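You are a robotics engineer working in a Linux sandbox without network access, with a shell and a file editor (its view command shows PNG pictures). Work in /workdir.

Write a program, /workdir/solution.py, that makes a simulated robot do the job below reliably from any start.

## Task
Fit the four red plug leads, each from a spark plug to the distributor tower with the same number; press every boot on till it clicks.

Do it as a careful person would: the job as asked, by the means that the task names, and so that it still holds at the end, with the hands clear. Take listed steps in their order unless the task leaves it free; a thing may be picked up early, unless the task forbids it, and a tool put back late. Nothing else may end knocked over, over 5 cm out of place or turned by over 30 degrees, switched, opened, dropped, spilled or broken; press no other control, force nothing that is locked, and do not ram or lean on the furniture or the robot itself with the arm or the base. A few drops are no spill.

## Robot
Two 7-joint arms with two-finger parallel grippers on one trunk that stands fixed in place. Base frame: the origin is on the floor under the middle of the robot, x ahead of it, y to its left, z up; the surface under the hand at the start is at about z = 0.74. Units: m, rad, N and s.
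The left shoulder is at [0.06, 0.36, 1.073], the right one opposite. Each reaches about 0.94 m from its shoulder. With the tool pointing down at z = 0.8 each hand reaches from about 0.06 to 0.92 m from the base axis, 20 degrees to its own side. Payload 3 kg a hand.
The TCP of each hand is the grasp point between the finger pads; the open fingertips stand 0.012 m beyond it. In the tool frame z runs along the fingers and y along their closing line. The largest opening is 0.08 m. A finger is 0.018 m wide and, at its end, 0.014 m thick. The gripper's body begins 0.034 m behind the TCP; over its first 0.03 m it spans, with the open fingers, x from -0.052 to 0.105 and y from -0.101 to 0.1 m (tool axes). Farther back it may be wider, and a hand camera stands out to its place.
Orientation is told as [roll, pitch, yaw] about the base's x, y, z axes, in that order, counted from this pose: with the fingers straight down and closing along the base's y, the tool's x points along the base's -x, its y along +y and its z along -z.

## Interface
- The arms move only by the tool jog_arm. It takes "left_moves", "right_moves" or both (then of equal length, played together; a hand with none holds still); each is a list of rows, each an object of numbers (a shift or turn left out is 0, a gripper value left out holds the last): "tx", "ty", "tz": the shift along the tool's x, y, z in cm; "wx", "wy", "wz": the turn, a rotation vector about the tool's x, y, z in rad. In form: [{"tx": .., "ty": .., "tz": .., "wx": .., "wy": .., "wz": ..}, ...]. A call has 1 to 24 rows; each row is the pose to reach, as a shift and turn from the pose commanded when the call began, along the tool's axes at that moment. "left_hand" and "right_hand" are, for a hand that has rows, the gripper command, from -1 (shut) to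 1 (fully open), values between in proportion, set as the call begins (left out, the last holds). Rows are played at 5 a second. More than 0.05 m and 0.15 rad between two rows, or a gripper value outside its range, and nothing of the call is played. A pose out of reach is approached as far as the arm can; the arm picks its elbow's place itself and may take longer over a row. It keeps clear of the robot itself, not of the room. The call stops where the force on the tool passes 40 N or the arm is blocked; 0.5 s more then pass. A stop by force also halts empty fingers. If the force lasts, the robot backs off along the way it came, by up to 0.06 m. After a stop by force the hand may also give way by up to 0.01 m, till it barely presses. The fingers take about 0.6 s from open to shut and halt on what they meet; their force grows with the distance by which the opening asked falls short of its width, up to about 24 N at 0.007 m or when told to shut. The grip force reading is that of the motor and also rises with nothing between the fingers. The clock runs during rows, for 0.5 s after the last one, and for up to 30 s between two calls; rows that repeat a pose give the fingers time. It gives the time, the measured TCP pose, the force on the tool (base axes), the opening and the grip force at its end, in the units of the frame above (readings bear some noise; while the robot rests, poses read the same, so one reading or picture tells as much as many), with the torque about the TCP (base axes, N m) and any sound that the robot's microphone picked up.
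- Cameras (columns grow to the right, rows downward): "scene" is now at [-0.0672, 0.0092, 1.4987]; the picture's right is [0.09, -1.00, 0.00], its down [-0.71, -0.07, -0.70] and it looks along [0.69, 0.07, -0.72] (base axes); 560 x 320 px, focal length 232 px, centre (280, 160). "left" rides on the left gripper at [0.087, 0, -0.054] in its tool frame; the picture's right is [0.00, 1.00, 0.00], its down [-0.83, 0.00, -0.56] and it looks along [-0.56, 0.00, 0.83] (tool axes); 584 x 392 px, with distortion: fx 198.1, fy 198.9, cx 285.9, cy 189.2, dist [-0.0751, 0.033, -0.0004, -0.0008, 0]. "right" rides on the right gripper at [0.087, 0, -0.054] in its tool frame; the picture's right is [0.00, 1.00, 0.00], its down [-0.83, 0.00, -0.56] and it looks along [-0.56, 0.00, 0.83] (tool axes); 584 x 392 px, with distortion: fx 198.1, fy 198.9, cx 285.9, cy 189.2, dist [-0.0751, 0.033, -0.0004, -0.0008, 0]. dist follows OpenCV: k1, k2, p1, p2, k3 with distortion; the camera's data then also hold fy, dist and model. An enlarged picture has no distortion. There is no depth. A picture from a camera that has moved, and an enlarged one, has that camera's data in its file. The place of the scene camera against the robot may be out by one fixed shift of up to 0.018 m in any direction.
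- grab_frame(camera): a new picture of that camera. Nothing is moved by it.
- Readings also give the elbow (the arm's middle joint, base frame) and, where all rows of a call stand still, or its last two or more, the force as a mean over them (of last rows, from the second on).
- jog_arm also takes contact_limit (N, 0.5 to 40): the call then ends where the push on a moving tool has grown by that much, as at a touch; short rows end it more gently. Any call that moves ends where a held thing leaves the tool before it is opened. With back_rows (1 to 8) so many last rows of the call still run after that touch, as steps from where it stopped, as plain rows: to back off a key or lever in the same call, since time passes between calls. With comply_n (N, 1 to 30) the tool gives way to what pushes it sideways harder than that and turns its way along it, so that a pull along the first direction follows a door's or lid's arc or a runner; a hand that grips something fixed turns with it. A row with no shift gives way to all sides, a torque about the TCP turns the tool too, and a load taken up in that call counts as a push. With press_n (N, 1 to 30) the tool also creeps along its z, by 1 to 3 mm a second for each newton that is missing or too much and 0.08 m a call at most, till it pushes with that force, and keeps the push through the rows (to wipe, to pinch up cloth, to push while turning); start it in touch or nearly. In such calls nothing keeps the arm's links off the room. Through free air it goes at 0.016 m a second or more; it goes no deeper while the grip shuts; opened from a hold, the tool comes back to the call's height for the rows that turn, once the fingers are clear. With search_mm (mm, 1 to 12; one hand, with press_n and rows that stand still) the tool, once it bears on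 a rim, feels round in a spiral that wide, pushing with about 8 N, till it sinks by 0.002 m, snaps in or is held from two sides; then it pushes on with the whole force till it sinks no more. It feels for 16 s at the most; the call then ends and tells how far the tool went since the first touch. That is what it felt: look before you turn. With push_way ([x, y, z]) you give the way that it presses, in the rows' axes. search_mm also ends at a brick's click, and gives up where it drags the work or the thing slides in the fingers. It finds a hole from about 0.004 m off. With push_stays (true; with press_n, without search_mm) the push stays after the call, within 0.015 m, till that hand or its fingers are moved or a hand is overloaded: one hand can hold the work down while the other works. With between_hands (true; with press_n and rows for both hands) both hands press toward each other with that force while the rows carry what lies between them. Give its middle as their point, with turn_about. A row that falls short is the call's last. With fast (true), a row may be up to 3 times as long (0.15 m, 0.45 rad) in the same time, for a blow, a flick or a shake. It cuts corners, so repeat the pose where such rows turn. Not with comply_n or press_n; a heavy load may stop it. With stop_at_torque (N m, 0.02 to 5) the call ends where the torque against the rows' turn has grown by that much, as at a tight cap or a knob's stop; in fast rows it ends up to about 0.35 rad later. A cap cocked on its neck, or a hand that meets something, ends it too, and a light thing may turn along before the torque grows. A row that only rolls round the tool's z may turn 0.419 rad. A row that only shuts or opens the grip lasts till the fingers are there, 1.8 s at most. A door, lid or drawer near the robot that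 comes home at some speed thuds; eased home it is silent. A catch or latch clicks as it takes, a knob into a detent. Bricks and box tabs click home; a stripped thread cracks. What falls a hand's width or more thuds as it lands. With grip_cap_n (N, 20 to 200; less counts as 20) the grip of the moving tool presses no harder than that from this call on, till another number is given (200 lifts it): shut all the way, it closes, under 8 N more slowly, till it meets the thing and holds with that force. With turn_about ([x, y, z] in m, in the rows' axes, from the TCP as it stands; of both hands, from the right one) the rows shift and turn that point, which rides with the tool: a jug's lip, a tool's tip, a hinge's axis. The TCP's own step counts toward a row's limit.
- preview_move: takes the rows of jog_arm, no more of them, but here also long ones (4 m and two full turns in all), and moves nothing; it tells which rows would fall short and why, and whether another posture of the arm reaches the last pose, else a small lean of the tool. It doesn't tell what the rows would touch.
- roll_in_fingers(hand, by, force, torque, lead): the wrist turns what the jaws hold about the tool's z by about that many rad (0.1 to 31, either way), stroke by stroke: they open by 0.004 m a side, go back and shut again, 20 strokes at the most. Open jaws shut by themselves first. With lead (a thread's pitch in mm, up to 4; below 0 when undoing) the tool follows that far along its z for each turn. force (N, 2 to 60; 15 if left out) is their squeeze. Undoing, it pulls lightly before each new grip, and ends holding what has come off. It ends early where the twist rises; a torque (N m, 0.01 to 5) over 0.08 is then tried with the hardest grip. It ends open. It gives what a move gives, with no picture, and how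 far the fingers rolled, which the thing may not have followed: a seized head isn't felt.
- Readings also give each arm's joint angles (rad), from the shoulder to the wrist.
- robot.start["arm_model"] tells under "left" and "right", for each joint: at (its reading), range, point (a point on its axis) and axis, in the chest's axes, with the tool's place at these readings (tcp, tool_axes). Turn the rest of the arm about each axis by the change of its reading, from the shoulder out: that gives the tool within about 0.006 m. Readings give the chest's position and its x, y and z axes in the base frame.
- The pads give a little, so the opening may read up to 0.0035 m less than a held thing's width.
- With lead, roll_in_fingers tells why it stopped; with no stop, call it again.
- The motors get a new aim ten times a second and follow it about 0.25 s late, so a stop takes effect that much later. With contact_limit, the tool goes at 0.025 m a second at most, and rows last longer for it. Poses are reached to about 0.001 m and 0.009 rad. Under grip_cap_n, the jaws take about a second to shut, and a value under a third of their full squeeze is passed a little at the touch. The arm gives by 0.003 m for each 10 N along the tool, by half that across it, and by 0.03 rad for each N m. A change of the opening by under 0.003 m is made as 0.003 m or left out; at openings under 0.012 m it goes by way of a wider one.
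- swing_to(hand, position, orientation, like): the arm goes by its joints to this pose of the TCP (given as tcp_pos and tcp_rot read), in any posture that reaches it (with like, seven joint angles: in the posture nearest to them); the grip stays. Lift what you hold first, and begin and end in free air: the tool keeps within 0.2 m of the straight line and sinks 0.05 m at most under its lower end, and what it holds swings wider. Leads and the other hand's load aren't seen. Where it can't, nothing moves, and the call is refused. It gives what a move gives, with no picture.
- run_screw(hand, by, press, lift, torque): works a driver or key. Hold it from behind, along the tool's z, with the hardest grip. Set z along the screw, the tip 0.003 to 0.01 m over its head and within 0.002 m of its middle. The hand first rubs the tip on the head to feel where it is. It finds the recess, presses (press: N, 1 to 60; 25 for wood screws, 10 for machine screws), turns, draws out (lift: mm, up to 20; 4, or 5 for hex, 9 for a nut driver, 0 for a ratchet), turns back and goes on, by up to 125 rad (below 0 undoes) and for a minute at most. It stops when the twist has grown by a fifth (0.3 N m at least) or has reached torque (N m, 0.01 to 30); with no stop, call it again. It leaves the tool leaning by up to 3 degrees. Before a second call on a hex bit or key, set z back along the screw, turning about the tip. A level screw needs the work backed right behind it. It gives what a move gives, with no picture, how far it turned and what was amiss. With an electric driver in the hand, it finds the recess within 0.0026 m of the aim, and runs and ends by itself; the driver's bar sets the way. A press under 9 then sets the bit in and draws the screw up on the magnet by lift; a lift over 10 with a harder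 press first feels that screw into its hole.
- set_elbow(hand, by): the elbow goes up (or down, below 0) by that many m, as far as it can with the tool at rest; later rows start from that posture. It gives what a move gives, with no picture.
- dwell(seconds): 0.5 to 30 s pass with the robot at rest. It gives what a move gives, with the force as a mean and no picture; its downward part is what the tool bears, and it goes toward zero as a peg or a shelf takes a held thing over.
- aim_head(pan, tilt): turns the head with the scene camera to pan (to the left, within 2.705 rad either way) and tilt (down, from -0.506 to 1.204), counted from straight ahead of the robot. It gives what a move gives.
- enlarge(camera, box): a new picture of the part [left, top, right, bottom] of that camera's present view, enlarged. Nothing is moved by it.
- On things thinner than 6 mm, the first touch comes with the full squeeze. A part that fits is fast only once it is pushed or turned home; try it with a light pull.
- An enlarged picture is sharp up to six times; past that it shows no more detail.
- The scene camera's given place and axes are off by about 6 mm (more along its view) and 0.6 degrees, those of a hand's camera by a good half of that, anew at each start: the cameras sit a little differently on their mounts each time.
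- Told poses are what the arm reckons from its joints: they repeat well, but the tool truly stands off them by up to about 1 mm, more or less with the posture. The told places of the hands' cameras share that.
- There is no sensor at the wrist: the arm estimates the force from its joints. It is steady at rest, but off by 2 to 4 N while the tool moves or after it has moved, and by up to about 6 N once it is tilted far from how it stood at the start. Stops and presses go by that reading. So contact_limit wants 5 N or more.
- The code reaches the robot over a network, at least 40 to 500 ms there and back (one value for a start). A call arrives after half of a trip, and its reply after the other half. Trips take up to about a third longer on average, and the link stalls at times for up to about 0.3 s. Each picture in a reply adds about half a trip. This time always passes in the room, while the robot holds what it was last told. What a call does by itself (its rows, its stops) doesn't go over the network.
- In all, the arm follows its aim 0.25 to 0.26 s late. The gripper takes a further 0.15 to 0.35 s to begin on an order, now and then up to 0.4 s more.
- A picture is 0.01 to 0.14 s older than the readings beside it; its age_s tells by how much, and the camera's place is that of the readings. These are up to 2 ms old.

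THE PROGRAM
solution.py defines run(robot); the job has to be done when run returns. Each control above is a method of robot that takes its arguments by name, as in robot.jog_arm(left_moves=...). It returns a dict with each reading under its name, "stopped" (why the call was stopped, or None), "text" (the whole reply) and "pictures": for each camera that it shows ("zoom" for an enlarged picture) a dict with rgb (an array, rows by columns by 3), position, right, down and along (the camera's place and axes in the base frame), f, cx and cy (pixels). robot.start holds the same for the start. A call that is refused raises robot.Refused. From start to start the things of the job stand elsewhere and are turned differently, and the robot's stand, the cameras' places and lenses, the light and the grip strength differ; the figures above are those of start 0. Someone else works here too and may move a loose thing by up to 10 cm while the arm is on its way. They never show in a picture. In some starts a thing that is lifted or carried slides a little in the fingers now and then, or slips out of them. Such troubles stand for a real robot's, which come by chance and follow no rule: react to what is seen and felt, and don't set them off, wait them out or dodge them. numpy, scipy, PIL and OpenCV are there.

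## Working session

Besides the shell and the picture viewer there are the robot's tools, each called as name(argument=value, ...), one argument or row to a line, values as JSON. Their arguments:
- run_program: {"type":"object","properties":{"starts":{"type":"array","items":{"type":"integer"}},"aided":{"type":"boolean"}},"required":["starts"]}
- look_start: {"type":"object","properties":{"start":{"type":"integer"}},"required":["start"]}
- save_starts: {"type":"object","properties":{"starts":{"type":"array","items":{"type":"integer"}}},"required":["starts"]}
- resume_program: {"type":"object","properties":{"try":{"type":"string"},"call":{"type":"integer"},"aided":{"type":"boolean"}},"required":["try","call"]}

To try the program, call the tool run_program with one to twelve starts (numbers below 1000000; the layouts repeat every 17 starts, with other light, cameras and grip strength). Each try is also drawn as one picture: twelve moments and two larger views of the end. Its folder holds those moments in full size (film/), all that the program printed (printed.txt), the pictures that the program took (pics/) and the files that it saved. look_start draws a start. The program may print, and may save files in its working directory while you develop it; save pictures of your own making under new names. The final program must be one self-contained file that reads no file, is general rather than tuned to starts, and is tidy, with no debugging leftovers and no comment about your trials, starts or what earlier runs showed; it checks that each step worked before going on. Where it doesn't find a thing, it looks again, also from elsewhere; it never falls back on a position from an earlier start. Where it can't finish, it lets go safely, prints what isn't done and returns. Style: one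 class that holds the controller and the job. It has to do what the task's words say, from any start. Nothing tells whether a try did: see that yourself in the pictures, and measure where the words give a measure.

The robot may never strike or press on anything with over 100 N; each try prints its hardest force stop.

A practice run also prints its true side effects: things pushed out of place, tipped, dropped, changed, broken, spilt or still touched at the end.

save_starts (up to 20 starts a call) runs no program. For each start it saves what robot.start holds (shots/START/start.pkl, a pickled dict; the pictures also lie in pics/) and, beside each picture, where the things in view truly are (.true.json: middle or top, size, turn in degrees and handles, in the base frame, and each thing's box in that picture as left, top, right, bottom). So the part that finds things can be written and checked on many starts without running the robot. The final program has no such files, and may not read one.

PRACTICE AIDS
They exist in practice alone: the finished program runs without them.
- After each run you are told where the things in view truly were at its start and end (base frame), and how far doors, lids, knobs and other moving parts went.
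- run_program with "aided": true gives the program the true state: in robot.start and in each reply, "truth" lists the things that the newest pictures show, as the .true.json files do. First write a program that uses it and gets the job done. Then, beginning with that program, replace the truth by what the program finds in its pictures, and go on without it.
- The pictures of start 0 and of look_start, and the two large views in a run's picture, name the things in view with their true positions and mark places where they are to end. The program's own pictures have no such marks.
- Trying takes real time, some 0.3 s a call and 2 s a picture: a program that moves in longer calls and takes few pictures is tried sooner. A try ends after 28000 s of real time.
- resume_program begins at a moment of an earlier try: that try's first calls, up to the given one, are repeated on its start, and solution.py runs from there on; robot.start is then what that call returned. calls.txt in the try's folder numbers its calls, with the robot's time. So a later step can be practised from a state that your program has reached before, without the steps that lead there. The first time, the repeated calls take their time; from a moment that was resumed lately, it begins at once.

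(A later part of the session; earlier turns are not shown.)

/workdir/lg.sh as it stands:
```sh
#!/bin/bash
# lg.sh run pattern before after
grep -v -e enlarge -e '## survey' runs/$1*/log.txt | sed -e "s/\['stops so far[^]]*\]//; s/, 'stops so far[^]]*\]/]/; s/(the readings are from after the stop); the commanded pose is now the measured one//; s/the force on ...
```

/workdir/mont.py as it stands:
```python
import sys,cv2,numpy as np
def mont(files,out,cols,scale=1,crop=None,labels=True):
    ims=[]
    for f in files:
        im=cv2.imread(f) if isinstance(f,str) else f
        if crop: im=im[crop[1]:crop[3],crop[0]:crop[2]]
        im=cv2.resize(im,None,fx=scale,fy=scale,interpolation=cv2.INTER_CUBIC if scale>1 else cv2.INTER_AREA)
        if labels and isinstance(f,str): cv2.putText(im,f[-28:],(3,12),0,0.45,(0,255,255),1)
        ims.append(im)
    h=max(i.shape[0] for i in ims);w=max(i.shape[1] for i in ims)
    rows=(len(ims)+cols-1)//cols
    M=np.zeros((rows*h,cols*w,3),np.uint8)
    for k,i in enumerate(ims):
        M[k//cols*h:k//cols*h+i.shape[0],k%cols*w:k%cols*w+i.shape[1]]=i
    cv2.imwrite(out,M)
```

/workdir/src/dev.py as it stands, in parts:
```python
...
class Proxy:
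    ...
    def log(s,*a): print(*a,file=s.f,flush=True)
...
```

View /workdir/runs/011_start5/film.png

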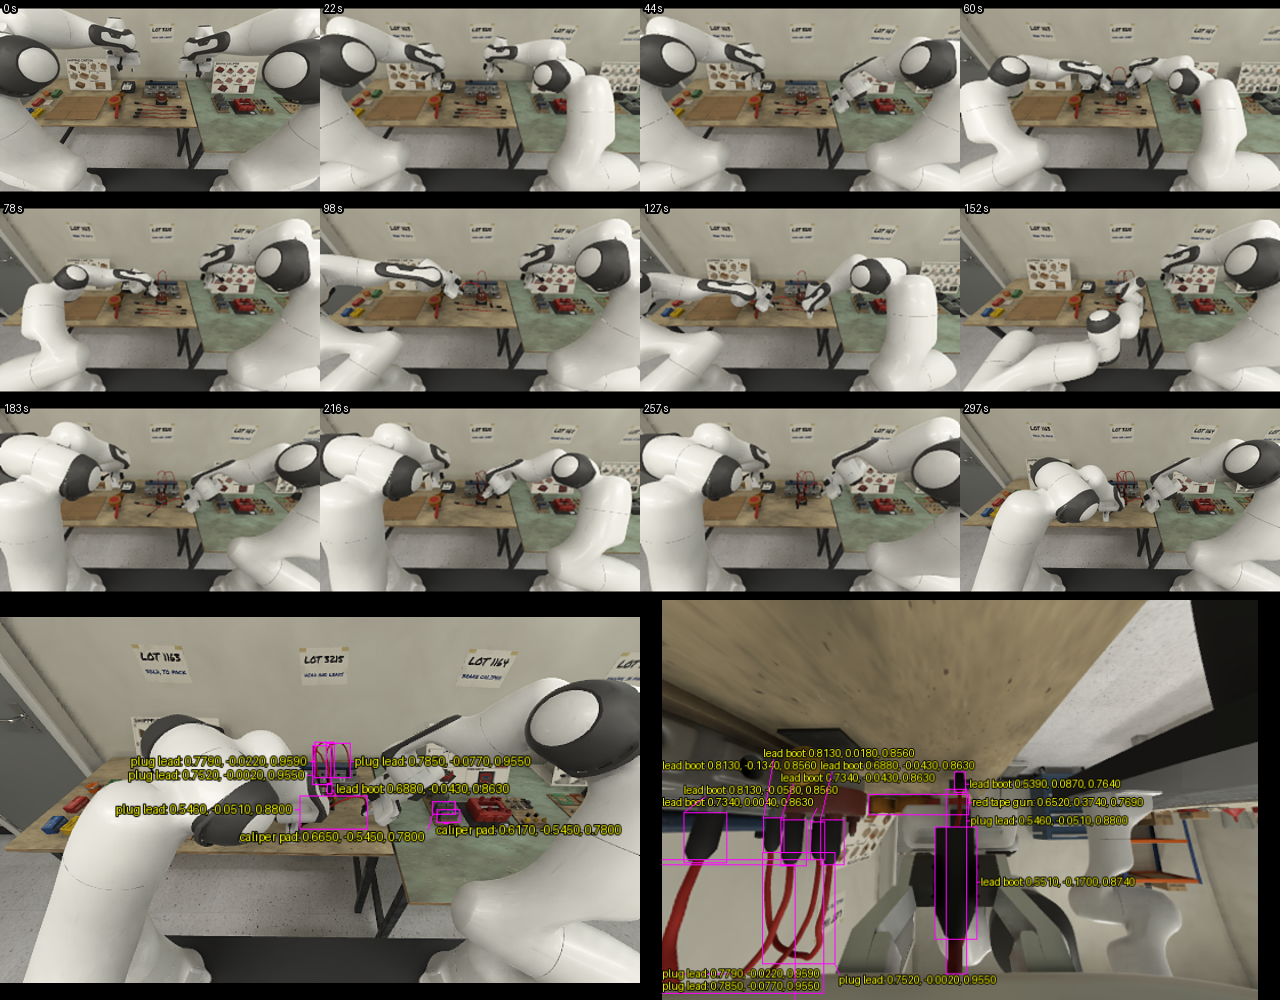

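```bash
cd /workdir; for s in 5 13 6; do ./lg.sh 011_start$s 'measure_hold|snap|pop|press_on|calibrate|choose_grasp' 0 0 260 | grep -v '^--' | sed -e 's/q \[[^]]*\]//; s/cpu.*//' ; done
```

```text
  ## calibrate [] -> True [ 0.7112 -0.0198  0.8335] -0.02 {'scene': array([ 0.0043,  0.0073,  0.0041,  0.0053,  0.0034, -0.0113]), 'left': array([-0.0006, -0.0027, -0.0048, -0.0022, -0.0068,  0.0007]), 'right': array([-0.0008,  0.0017,  0.0043, -0.0024,  0.003
  ## choose_grasp [] -> {boot={mouth=[ 0.5318 -0.2168  0.7495] out=[-0.0342 -0.9988  0.0339] share=1.0000} hand=right lean=45 opening=0.0270 fixed=0.0654 worth=0.0034}  
  ## measure_hold [right] -> True {mouth=[0.013  0.0005 0.0209] out=[0.7138 0.0091 0.7003] share=1.0000} lean 44.5 
35 R 65.2 6 [0.8116, -0.0626, 0.8578] [0.002, -0.794, 1.221] F [-4.7, 1.5, 12.4] w 0.0184   ['heard: snap']
  ## press_on [right 2 -110] -> True  
  ## measure_hold [left] -> True {mouth=[ 0.0105 -0.0007  0.0245] out=[0.7195 0.0022 0.6945] share=1.0000} lean 44.0 
45 L 78.5 6 [0.7328, 0.0124, 0.8657] [0.002, -0.808, -1.398] F [-1.5, -1.1, 12.7] w 0.0182   ['heard: snap']
  ## press_on [left 4 100] -> True  
  ## choose_grasp [] -> {boot={mouth=[0.5754 0.1991 0.7495] out=[ 0.0486  0.9965 -0.068 ] share=1.0000} hand=left lean=45 opening=0.0270 fixed=0.0589 worth=0.0003}  
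  ## measure_hold [right] -> True {mouth=[0.0114 0.0002 0.0232] out=[0.7131 0.0026 0.7011] share=0.7755} lean 44.5 
81 R 141.0 6 [0.8118, -0.1414, 0.8584] [0.0, -0.797, 1.393] F [-4.5, -0.3, 10.1] w 0.018   ['heard: snap']
  ## press_on [right 3 -100] -> True  
  ## measure_hold [left] -> True {mouth=[ 0.012  -0.0011  0.022 ] out=[ 0.7244 -0.0024  0.6893] share=1.0000} lean 43.6 
91 L 154.8 6 [0.728, -0.0451, 0.8643] [-0.002, -0.819, 0.434] F [-1.0, 1.7, 13.8] w 0.0182   ['heard: snap']
  ## press_on [left 5 205] -> True  
  ## choose_grasp [] -> {boot={mouth=[ 0.6122 -0.2342  0.7495] out=[ 0.0533 -0.9965 -0.0644] share=1.0000} hand=right lean=45 opening=0.0270 fixed=0.0263 worth=0.0030}  
  ## measure_hold [left] -> True {mouth=[0.0059 0.0001 0.0252] out=[0.7184 0.0275 0.6951] share=0.8367} lean 44.1 
120 L 205.6 1 [0.8109, 0.0314, 0.8551] [0.005, -0.815, -1.398] F [-1.2, -1.0, 15.3] w 0.0177   ['heard: snap']
  ## press_on [left 1 100] -> True  
  ## measure_hold [right] -> True {mouth=[0.0121 0.0002 0.0233] out=[ 0.6948 -0.0012  0.7192] share=0.8980} lean 46.0 
130 R 219.2 6 [0.6854, -0.0487, 0.866] [-0.005, -0.777, 1.139] F [-2.7, 1.1, 11.9] w 0.0182   ['heard: snap']
  ## press_on [right 7 -115] -> True  
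  ## choose_grasp [] -> {boot={mouth=[ 0.6507 -0.1951  0.7495] out=[ 0.0613 -0.9948 -0.0813] share=1.0000} hand=right lean=0 opening=0.0360 fixed=0.0340 worth=0.0001}  
  ## choose_grasp [] -> {boot={mouth=[ 0.5305 -0.2317  0.7495] out=[-0.2986 -0.9538  0.0343] share=1.0000} hand=right lean=45 opening=0.0360 fixed=0.0220 worth=0.0058}  
  ## calibrate [] -> True [ 0.711  -0.0203  0.8335] -0.08 {'scene': array([-0.0067,  0.0105, -0.0002, -0.0005,  0.0085, -0.0025]), 'left': array([-0.0018, -0.0024, -0.0053, -0.0017,  0.002 ,  0.0021]), 'right': array([-0.0015, -0.0012, -0.0065, -0.0011, -0.007
  ## choose_grasp [] -> {boot={mouth=[0.4961 0.1847 0.7495] out=[-0.1319  0.9899  0.051 ] share=1.0000} hand=left lean=45 opening=0.0360 fixed=0.0916 worth=0.0052}  
  ## measure_hold [right] -> True {mouth=[ 0.0124 -0.0005  0.0221] out=[0.7292 0.002  0.6842] share=1.0000} lean 43.2 
92 R 166.8 1 [0.8102, -0.0645, 0.8573] [-0.014, -0.827, 1.236] F [1.3, 1.8, 15.5] w 0.0179   ['heard: snap']
  ## press_on [right 2 -110] -> True  
  ## measure_hold [left] -> True {mouth=[ 0.0107 -0.0003  0.0217] out=[0.7174 0.002  0.6966] share=1.0000} lean 44.2 
102 L 179.4 6 [0.7329, 0.0091, 0.8631] [0.007, -0.804, -1.411] F [-1.0, -1.5, 12.8] w 0.0179   ['heard: snap']
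  ## press_on [left 4 100] -> True  
  ## choose_grasp [] -> {boot={mouth=[0.6583 0.2161 0.7493] out=[ 0.1546  0.9768 -0.1481] share=1.0000} hand=left lean=45 opening=0.0360 fixed=0.0312 worth=0.0045}  
  ## measure_hold [right] -> True {mouth=[ 0.0122 -0.0005  0.0226] out=[0.7251 0.0125 0.6885] share=0.8776} lean 43.5 
134 R 234.9 6 [0.8117, -0.1411, 0.8581] [-0.005, -0.814, 1.403] F [1.4, 3.5, 15.7] w 0.0179   ['heard: snap']
  ## press_on [right 3 -100] -> True  
  ## measure_hold [left] -> True {mouth=[0.0136 0.0002 0.0221] out=[ 0.7322 -0.005   0.681 ] share=1.0000} lean 42.9 
144 L 248.3 6 [0.7297, -0.0446, 0.865] [-0.002, -0.829, 0.431] F [0.4, 7.2, 16.1] w 0.0179   ['heard: snap']
  ## press_on [left 5 205] -> True  
  ## choose_grasp [] -> {boot={mouth=[0.5668 0.2195 0.7494] out=[ 0.1111  0.9847 -0.1344] share=1.0000} hand=left lean=45 opening=0.0360 fixed=0.0894 worth=0.0054}  
  ## calibrate [] -> True [0.6612 0.0796 0.8335] -0.05 {'scene': array([ 0.0028,  0.0109,  0.0067,  0.001 , -0.0072, -0.0028]), 'left': array([-0.001 , -0.0026,  0.0047,  0.0006, -0.0019, -0.0041]), 'right': array([ 0.    , -0.0014, -0.0064,  0.    , -0.0006, 
  ## choose_grasp [] -> {boot={mouth=[0.4332 0.2831 0.7494] out=[-0.0249  0.9966 -0.0786] share=1.0000} hand=left lean=45 opening=0.0360 fixed=0.1124 worth=0.0063}  
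  ## measure_hold [right] -> True {mouth=[0.0102 0.001  0.0242] out=[ 0.7084 -0.0089  0.7057] share=1.0000} lean 44.9 
43 R 75.2 1 [0.7604, 0.0326, 0.8572] [0.005, -0.799, 1.225] F [0.3, 0.4, 10.0] w 0.0178   ['heard: snap']
  ## press_on [right 2 -110] -> True  
  ## measure_hold [left] -> True {mouth=[ 0.0129 -0.0001  0.0215] out=[0.7469 0.0026 0.6649] share=1.0000} lean 41.7 
53 L 88.9 6 [0.6829, 0.1086, 0.8647] [-0.005, -0.847, -1.394] F [-4.7, -2.7, 13.4] w 0.0181   ['heard: snap']
  ## press_on [left 4 100] -> True  
  ## choose_grasp [] -> {boot={mouth=[ 0.5589 -0.146   0.7495] out=[-0.0057 -0.9997  0.0231] share=1.0000} hand=right lean=45 opening=0.0360 fixed=0.0181 worth=0.0050}  
  ## measure_hold [right] -> True {mouth=[0.0119 0.0011 0.0216] out=[0.7096 0.0011 0.7046] share=0.8980} lean 44.8 
81 R 138.9 1 [0.7627, -0.0403, 0.8565] [-0.002, -0.798, 1.398] F [-0.6, -1.7, 11.0] w 0.0182   ['heard: snap']
  ## press_on [right 3 -100] -> True  
  ## measure_hold [left] -> True {mouth=[ 0.0098 -0.0012  0.0241] out=[ 0.7087 -0.0323  0.7048] share=1.0000} lean 44.8 
91 L 152.4 6 [0.6754, 0.0534, 0.8646] [-0.005, -0.798, 0.44] F [3.8, 2.4, 13.1] w 0.0178   ['heard: snap']
  ## press_on [left 5 205] -> True  
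  ## choose_grasp [] -> {boot={mouth=[0.5111 0.3402 0.7495] out=[-0.2482  0.9686  0.0126] share=1.0000} hand=left lean=45 opening=0.0360 fixed=0.0347 worth=0.0055}  
  ## measure_hold [left] -> True {mouth=[ 0.0105 -0.0002  0.0226] out=[0.7047 0.0011 0.7095] share=0.8980} lean 45.2 
118 L 199.2 6 [0.7619, 0.1244, 0.8571] [0.0, -0.787, -1.401] F [-0.2, -5.0, 12.1] w 0.0181   ['heard: snap']
  ## press_on [left 1 100] -> True  
  ## measure_hold [right] -> True {mouth=[0.012  0.0007 0.0236] out=[0.7188 0.0012 0.6952] share=1.0000} lean 44.0 
128 R 212.8 6 [0.6354, 0.0495, 0.8659] [-0.007, -0.811, 1.14] F [3.0, -1.1, 7.9] w 0.0178   ['heard: snap']
  ## press_on [right 7 -115] -> True  
  ## choose_grasp [] -> {boot={mouth=[0.6442 0.3627 0.7495] out=[-0.1617  0.9862  0.0368] share=1.0000} hand=left lean=15 opening=0.0360 fixed=0.0500 worth=0.0002}  
  ## choose_grasp [] -> {boot={mouth=[0.4687 0.2852 0.7495] out=[-0.821   0.5623  0.0987] share=1.0000} hand=left lean=15 opening=0.0360 fixed=0.0769 worth=0.0019}  
  ## choose_grasp [] -> {boot={mouth=[0.4686 0.2897 0.7495] out=[-0.7921  0.6052  0.0795] share=1.0000} hand=left lean=15 opening=0.0360 fixed=0.0895 worth=0.0019}  
  ## choose_grasp [] -> {boot={mouth=[0.4665 0.2897 0.7495] out=[-0.8052  0.5874  0.0813] share=1.0000} hand=left lean=15 opening=0.0360 fixed=0.0900 worth=0.0019}  
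```

```bash
cd /workdir; cat > pk.py <<'E'
# pk.py run kind [cols scale slice] : montage of the zoom pictures taken just before a logged event
import sys,glob,re
from mont import *
def pics(run,kind):
    out=[]
    for d in sorted(glob.glob('runs/'+run+'*')):
        z=sorted(glob.glob(d+'/pics/*_zoom.png')); L=open(d+'/log.txt').read().split('\n')
        n=sum(' enlarge ' in l for l in L); z=z[len(z)-n:]; k=-1
        for l in L:
            if ' enlarge ' in l: k+=1
            elif re.search(kind,l) and k>=0 and (not out or out[-1]!=z[k]): out.append(z[k])
    return out
if __name__=='__main__':
    f=pics(sys.argv[1],sys.argv[2])
    if len(sys.argv)>5: f=eval('f['+sys.argv[5]+']')
    print(len(f)); mont(f,'v/a.png',int(sys.argv[3]),float(sys.argv[4]))
E
python3 pk.py 011 measure_hold 4 0.8
```

```text
16
```

View /workdir/v/a.png

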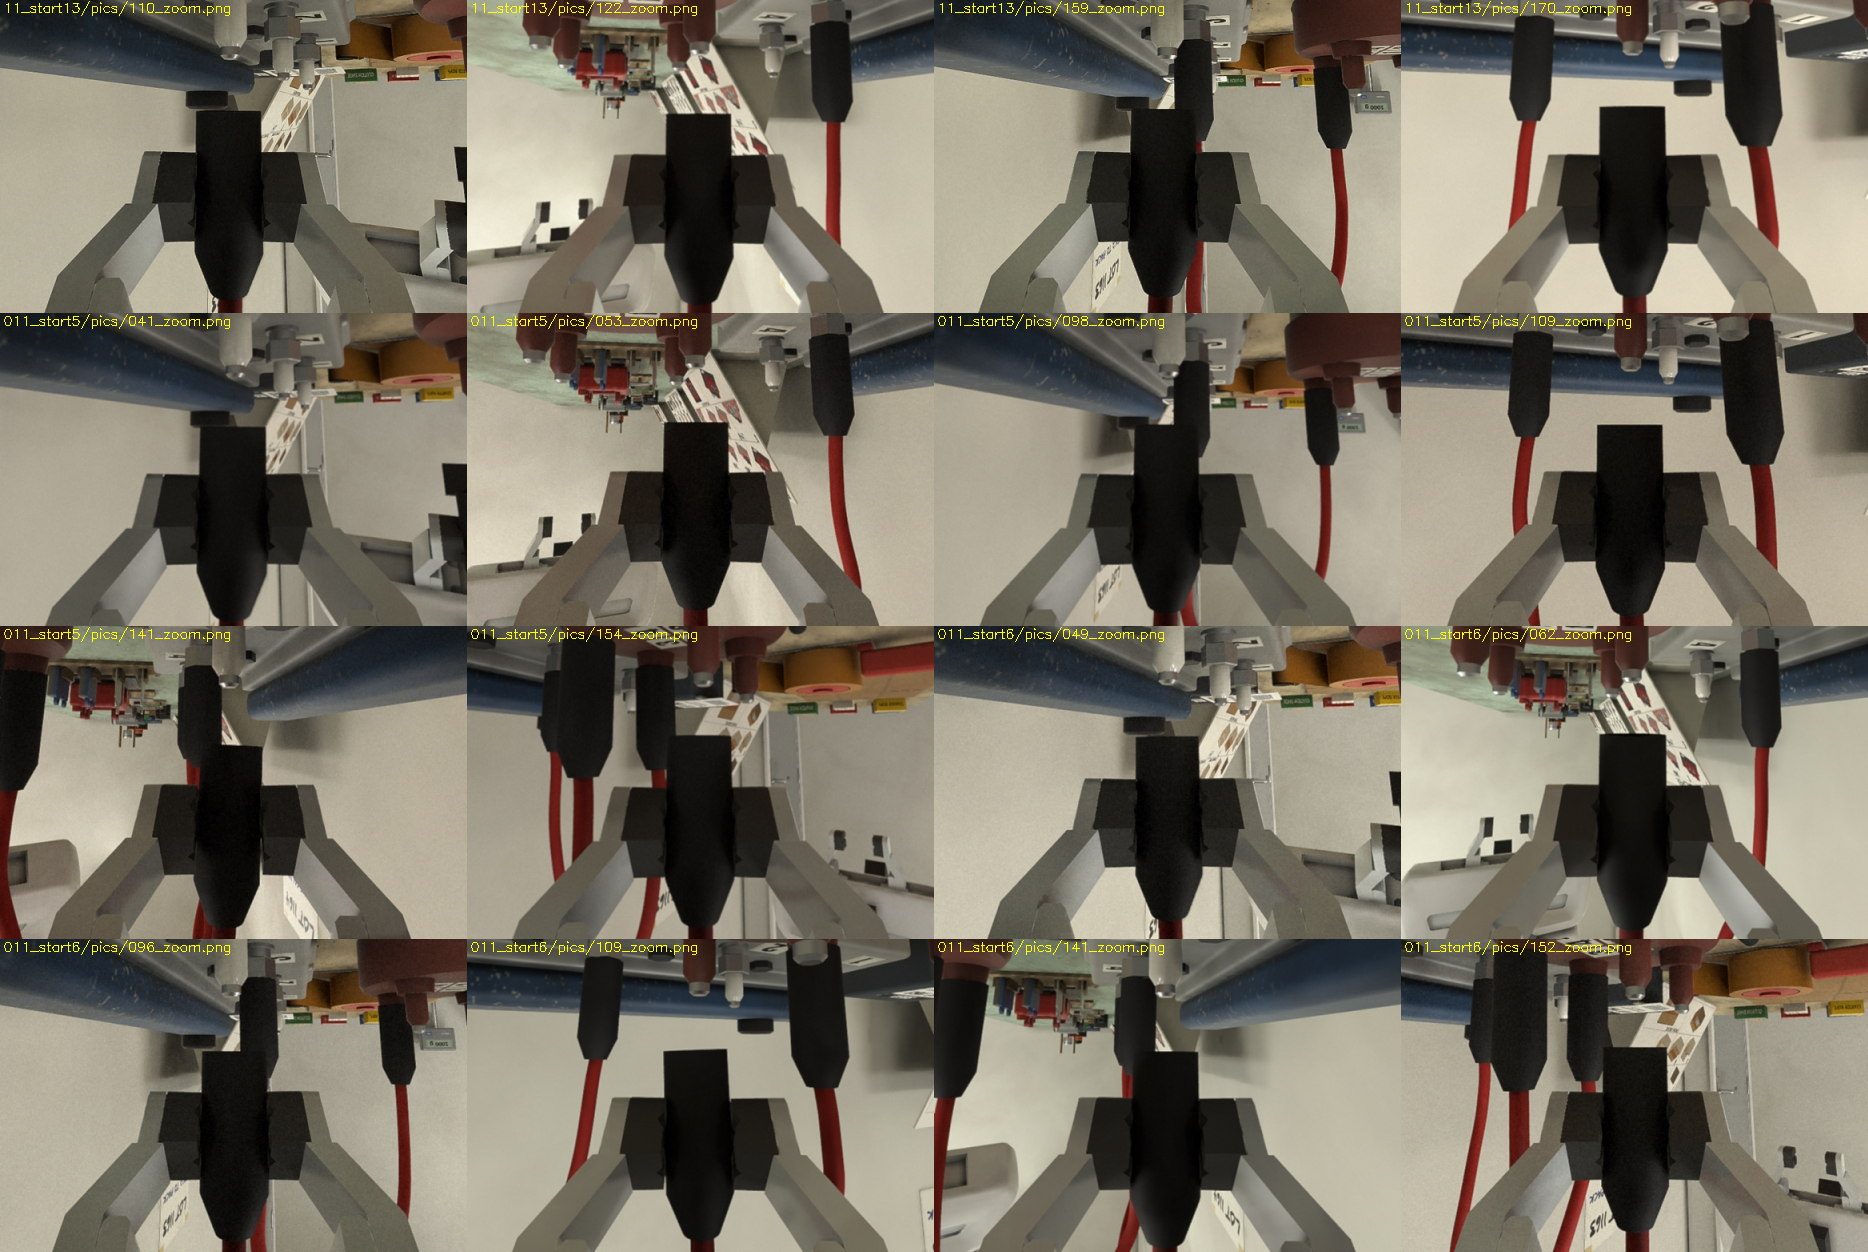

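```bash
cd /workdir; python3 pk.py 011 '!! find_slanted' 4 0.8; for s in 5 13 6; do ./lg.sh 011_start$s '!! find_slanted' 3 0 150; done
```

```text
6
153 R 257.0 17 [0.5506, -0.1566, 0.997] [0.001, -0.78, 1.572] F [-1.6, 0.2, -0.1] w 0.0182 q [-0.5, 0.0, 0.7, 2.3, 1.0, 0.9, -2.1]  
  ## choose_landing [left] -> [0.5512 0.0602 0.74  ]  cpu 0.1
155 R 261.8 19 [0.5502, -0.2367, 0.8745] [-0.007, -0.792, 1.572] F [-0.2, -0.5, 0.5] w 0.0182 q [-0.6, 0.3, 0.6, 2.4, 1.0, 0.7, -2.3]  
  !! find_slanted RuntimeError('the free boot of the lead does not stand as it should')
39 L 72.9 19 [0.5515, 0.1968, 0.8749] [-0.003, -0.785, -1.574] F [0.9, -0.7, 1.1] w 0.0179 q [-0.8, 0.5, 1.0, 2.4, 0.8, 0.6, -2.1]  
  ## find_slanted [] -> {mouth=[ 0.5877 -0.0886  0.7465] out=[ 0.0486 -0.6902 -0.722 ] share=1.0000}  cpu 0.4
41 R 75.8 9 [0.5869, -0.0777, 0.8309] [0.002, -0.085, 1.57] F [1.2, 1.2, 0.7] w 0.06 q [0.2, 0.5, 0.3, 2.1, -0.1, 0.5, -1.0]  
  !! find_slanted RuntimeError('the free boot of the lead does not stand as it should')
--
46 L 86.4 19 [0.5513, 0.1984, 0.875] [0.0, -0.782, -1.574] F [1.7, -0.8, -0.2] w 0.0179 q [-0.9, 0.5, 1.0, 2.4, 0.7, 0.5, -2.1]  
  ## find_slanted [] -> {mouth=[ 0.588  -0.0885  0.7466] out=[ 0.0542 -0.6987 -0.7133] share=1.0000}  cpu 0.4
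48 R 90.0 9 [0.5878, -0.0781, 0.8316] [-0.002, -0.093, 1.569] F [1.0, -0.9, -0.1] w 0.06 q [0.2, 0.5, 0.3, 2.1, -0.1, 0.5, -1.0]  
  !! find_slanted RuntimeError('the free boot of the lead does not stand as it should')
--
53 L 101.3 19 [0.551, 0.1967, 0.8755] [0.0, -0.787, -1.572] F [1.3, -0.4, 1.0] w 0.0179 q [-0.9, 0.5, 1.0, 2.4, 0.7, 0.5, -2.1]  
  ## find_slanted [] -> {mouth=[ 0.5848 -0.0823  0.7459] out=[ 0.0297 -0.6247 -0.7803] share=0.9697}  cpu 0.3
55 R 104.8 9 [0.5849, -0.0739, 0.8298] [-0.002, -0.088, 1.573] F [1.3, 0.1, 0.1] w 0.06 q [0.2, 0.5, 0.3, 2.1, -0.1, 0.5, -1.0]  
  !! find_slanted RuntimeError('the free boot of the lead does not stand as it should')
--
114 L 198.8 16 [0.5499, 0.1169, 0.9967] [0.012, -0.784, -1.578] F [2.5, 2.8, -0.1] w 0.0181 q [-1.0, 0.2, 1.3, 2.3, 0.9, 0.7, -2.0]  
  ## choose_landing [right] -> [ 0.5509 -0.1     0.74  ]  cpu 0.1
116 L 204.0 19 [0.551, 0.1971, 0.8759] [-0.005, -0.782, -1.571] F [1.1, 0.1, -0.4] w 0.0181 q [-0.9, 0.5, 1.0, 2.4, 0.7, 0.5, -2.1]  
  !! find_slanted RuntimeError('the free boot of the lead does not stand as it should')
22 L 41.6 19 [0.5007, 0.2974, 0.8743] [0.002, -0.787, -1.574] F [1.6, -2.2, -0.2] w 0.0181 q [-0.4, 0.2, 0.4, 2.5, 1.0, 0.9, -2.5]  
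  ## find_slanted [] -> {mouth=[ 0.5602 -0.1324  0.7481] out=[ 0.4432 -0.7392 -0.5071] share=0.8889}  cpu 0.3
24 R 44.0 6 [0.5603, -0.1218, 0.8303] [0.002, -0.082, 1.564] F [0.6, -1.5, 0.8] w 0.06 q [0.0, 0.4, 0.4, 2.2, -0.2, 0.5, -1.0]  
  !! find_slanted RuntimeError('the free boot of the lead does not stand as it should')
```

View /workdir/v/a.png

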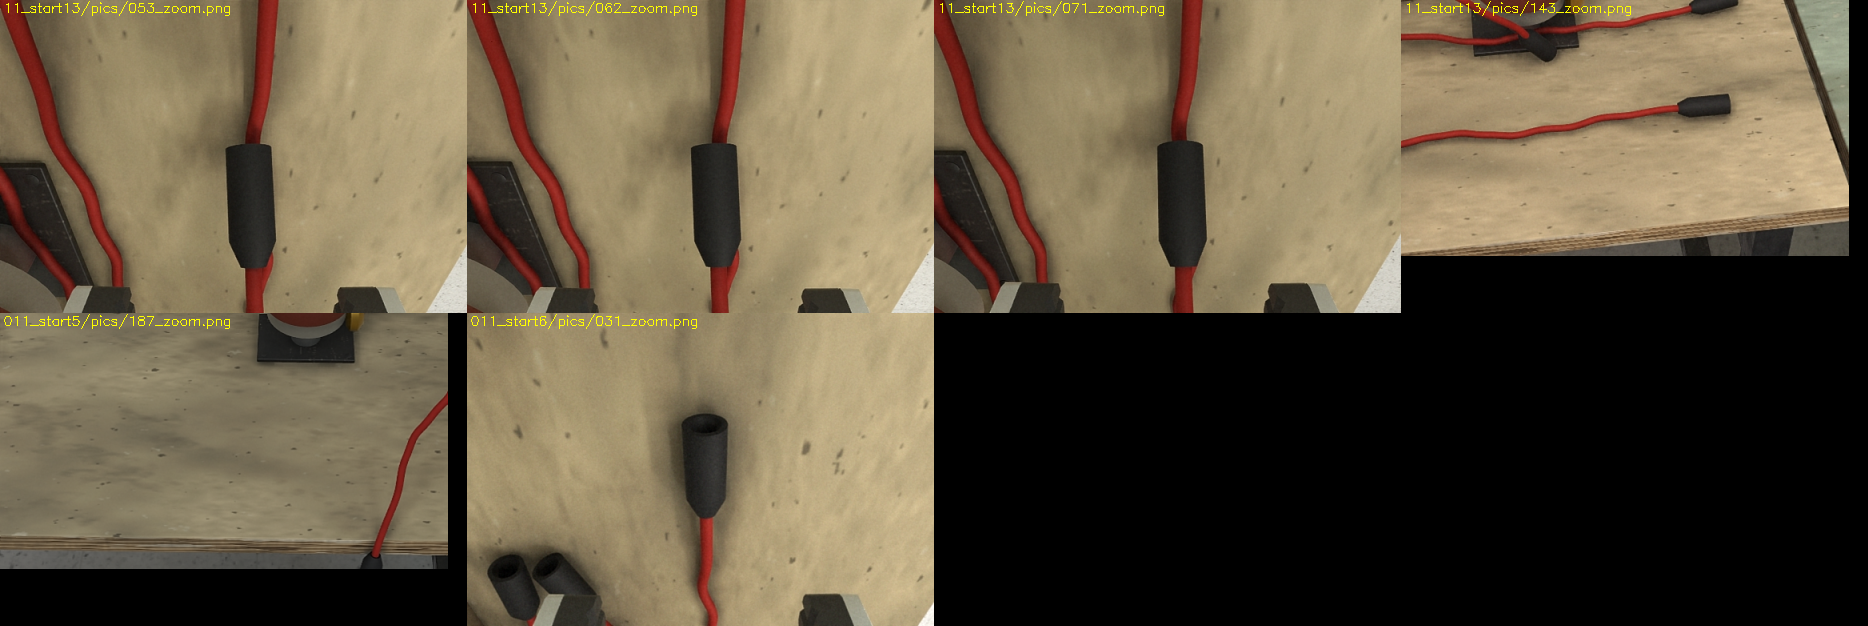

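```bash
cd /workdir && ls && wc -l src/*.py && cat src/head.py && cat build.py
```

```text
ba.py
base.py
build.py
devlib.py
geo.py
lg.sh
mont.py
pics
pk.py
rect.py
runs
shots
solution.py
src
start0
t1.py
t2.py
t3.py
t4.py
t5.py
t_glyph.py
t_lab.py
t_ov.py
t_plan.py
t_sl.py
t_survey.py
t_tri.py
v
zm.py
   60 src/dev.py
   59 src/head.py
  497 src/job.py
  372 src/vision.py
  988 total
"""Fits four plug leads, each between a spark plug and the distributor tower with its number."""

from types import SimpleNamespace as Item

import cv2
import numpy as np
from scipy.optimize import linear_sum_assignment
from scipy.spatial.transform import Rotation

UP = np.array([0.0, 0.0, 1.0])
HANDS = {"left": 1, "right": -1}                # the side of each hand along the base's y
OTHER = {"left": "right", "right": "left"}
TOOL_DOWN = np.diag([-1.0, 1.0, -1.0])          # the tool's axes at orientation [0, 0, 0]
ELBOW_OUT = [-0.8, 0.4, 0.9, 2.1, 0.0, 0.9, -1.3]  # a posture of either arm with its elbow to its own side
BENCH = 0.74
ARM_STIFFNESS = 2800                            # N/m
STEPS_PER_LEAD = 20

# A lead. Shapes are lists of (distance from the open end or the tip, radius).
BOOT_RADIUS, BOOT_LENGTH, CORD_RADIUS = 0.0095, 0.048, 0.0035
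BOOT = Item(profile=np.array([[0, BOOT_RADIUS], [0.038, BOOT_RADIUS], [BOOT_LENGTH, 0.0055]]),
            spans=[(0.001, 0.037), (0.04, 0.047)], rim=True, dark=True)
HELD_BOOT = Item(**{**vars(BOOT), "spans": [(0.001, 0.012), (0.04, 0.047)]})
GRIP_STATION = 0.025                            # the fingers hold a boot this far behind its mouth
LEAN = 45                                       # and lean this many degrees toward its cord

# The engine, from the middle of the labels on the distributor cap; x points toward the plugs.
CAP_HEIGHT = 0.0935
CAP_TOP = BENCH + CAP_HEIGHT
CAP_LABEL, PLUG_LABEL = 0.0132, 0.022
CORNERS = np.array([[1, 1], [1, -1], [-1, 1], [-1, -1]])
CAP_CELLS = 0.0075 * CORNERS
TOWERS = np.column_stack([0.023 * CORNERS, np.full(4, 0.0264)])
PLUGS = np.array([[0.102, y, 0.0192] for y in (0.114, 0.038, -0.038, -0.114)])
POSTS = np.vstack([PLUGS, TOWERS])
LABEL_CONTRAST = 0.12
PLUG_LABELS = PLUGS + [-0.008, 0.024, -0.0367]
POST = Item(profile=np.array([[0, 0.002], [0.0012, 0.003], [0.004, 0.003], [0.008, 0.005], [0.02, 0.005]]),
            spans=[(0.0015, 0.0035), (0.0045, 0.0075), (0.0085, 0.017)], rim=True, dark=False)
SEAT_DEPTH = 0.02                               # a seated boot's mouth lies this far under the tip

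# The numbers 1 to 4 as 9 rows of 6 ink shades.
GLYPHS = ("003850 049950 014950 003950 003950 003950 003950 003950 002950",
          "069960 397794 593395 131494 001880 007820 069200 299542 499994",
          "069860 397793 241494 002891 002891 120494 592394 496793 169950",
          "007991 029992 058792 085592 192592 491692 697995 355895 000581")

# The gripper without its fingers, as boxes (least and greatest corner) in the tool's frame.
HAND_BOXES = np.array([[[-0.02, -0.103, -0.05], [0.022, 0.103, -0.035]],
                       [[-0.022, -0.103, -0.104], [0.032, 0.103, -0.05]],
                       [[-0.052, -0.017, -0.085], [-0.02, 0.017, -0.047]],
                       [[0.072, -0.013, -0.083], [0.105, 0.013, -0.05]],
                       [[0.028, -0.008, -0.1], [0.08, 0.008, -0.07]],
                       [[-0.055, -0.055, -0.3], [0.055, 0.055, -0.104]]])
FINGER_BOXES = np.array([[[-0.009, 0, -0.004], [0.009, 0.014, 0.012]],
                         [[-0.01, 0, -0.02], [0.01, 0.02, -0.004]],
                         [[-0.011, 0, -0.035], [0.011, 0.026, -0.02]]])


# usage: build.py final | build.py dev [stop_after] [state.pkl]
import sys
s=open('src/head.py').read().rstrip('\n')+'\n\n\n'+open('src/vision.py').read().rstrip('\n')+'\n'+open('src/job.py').read()
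if sys.argv[1]!='final':
    s+=f"\nSTOP_AFTER={int(sys.argv[2]) if len(sys.argv)>2 else 0}\nRESUME={open(sys.argv[3],'rb').read() if len(sys.argv)>3 else None!r}\n"+open('src/dev.py').read()
open('solution.py','w').write(s); compile(s,'solution.py','exec')
```

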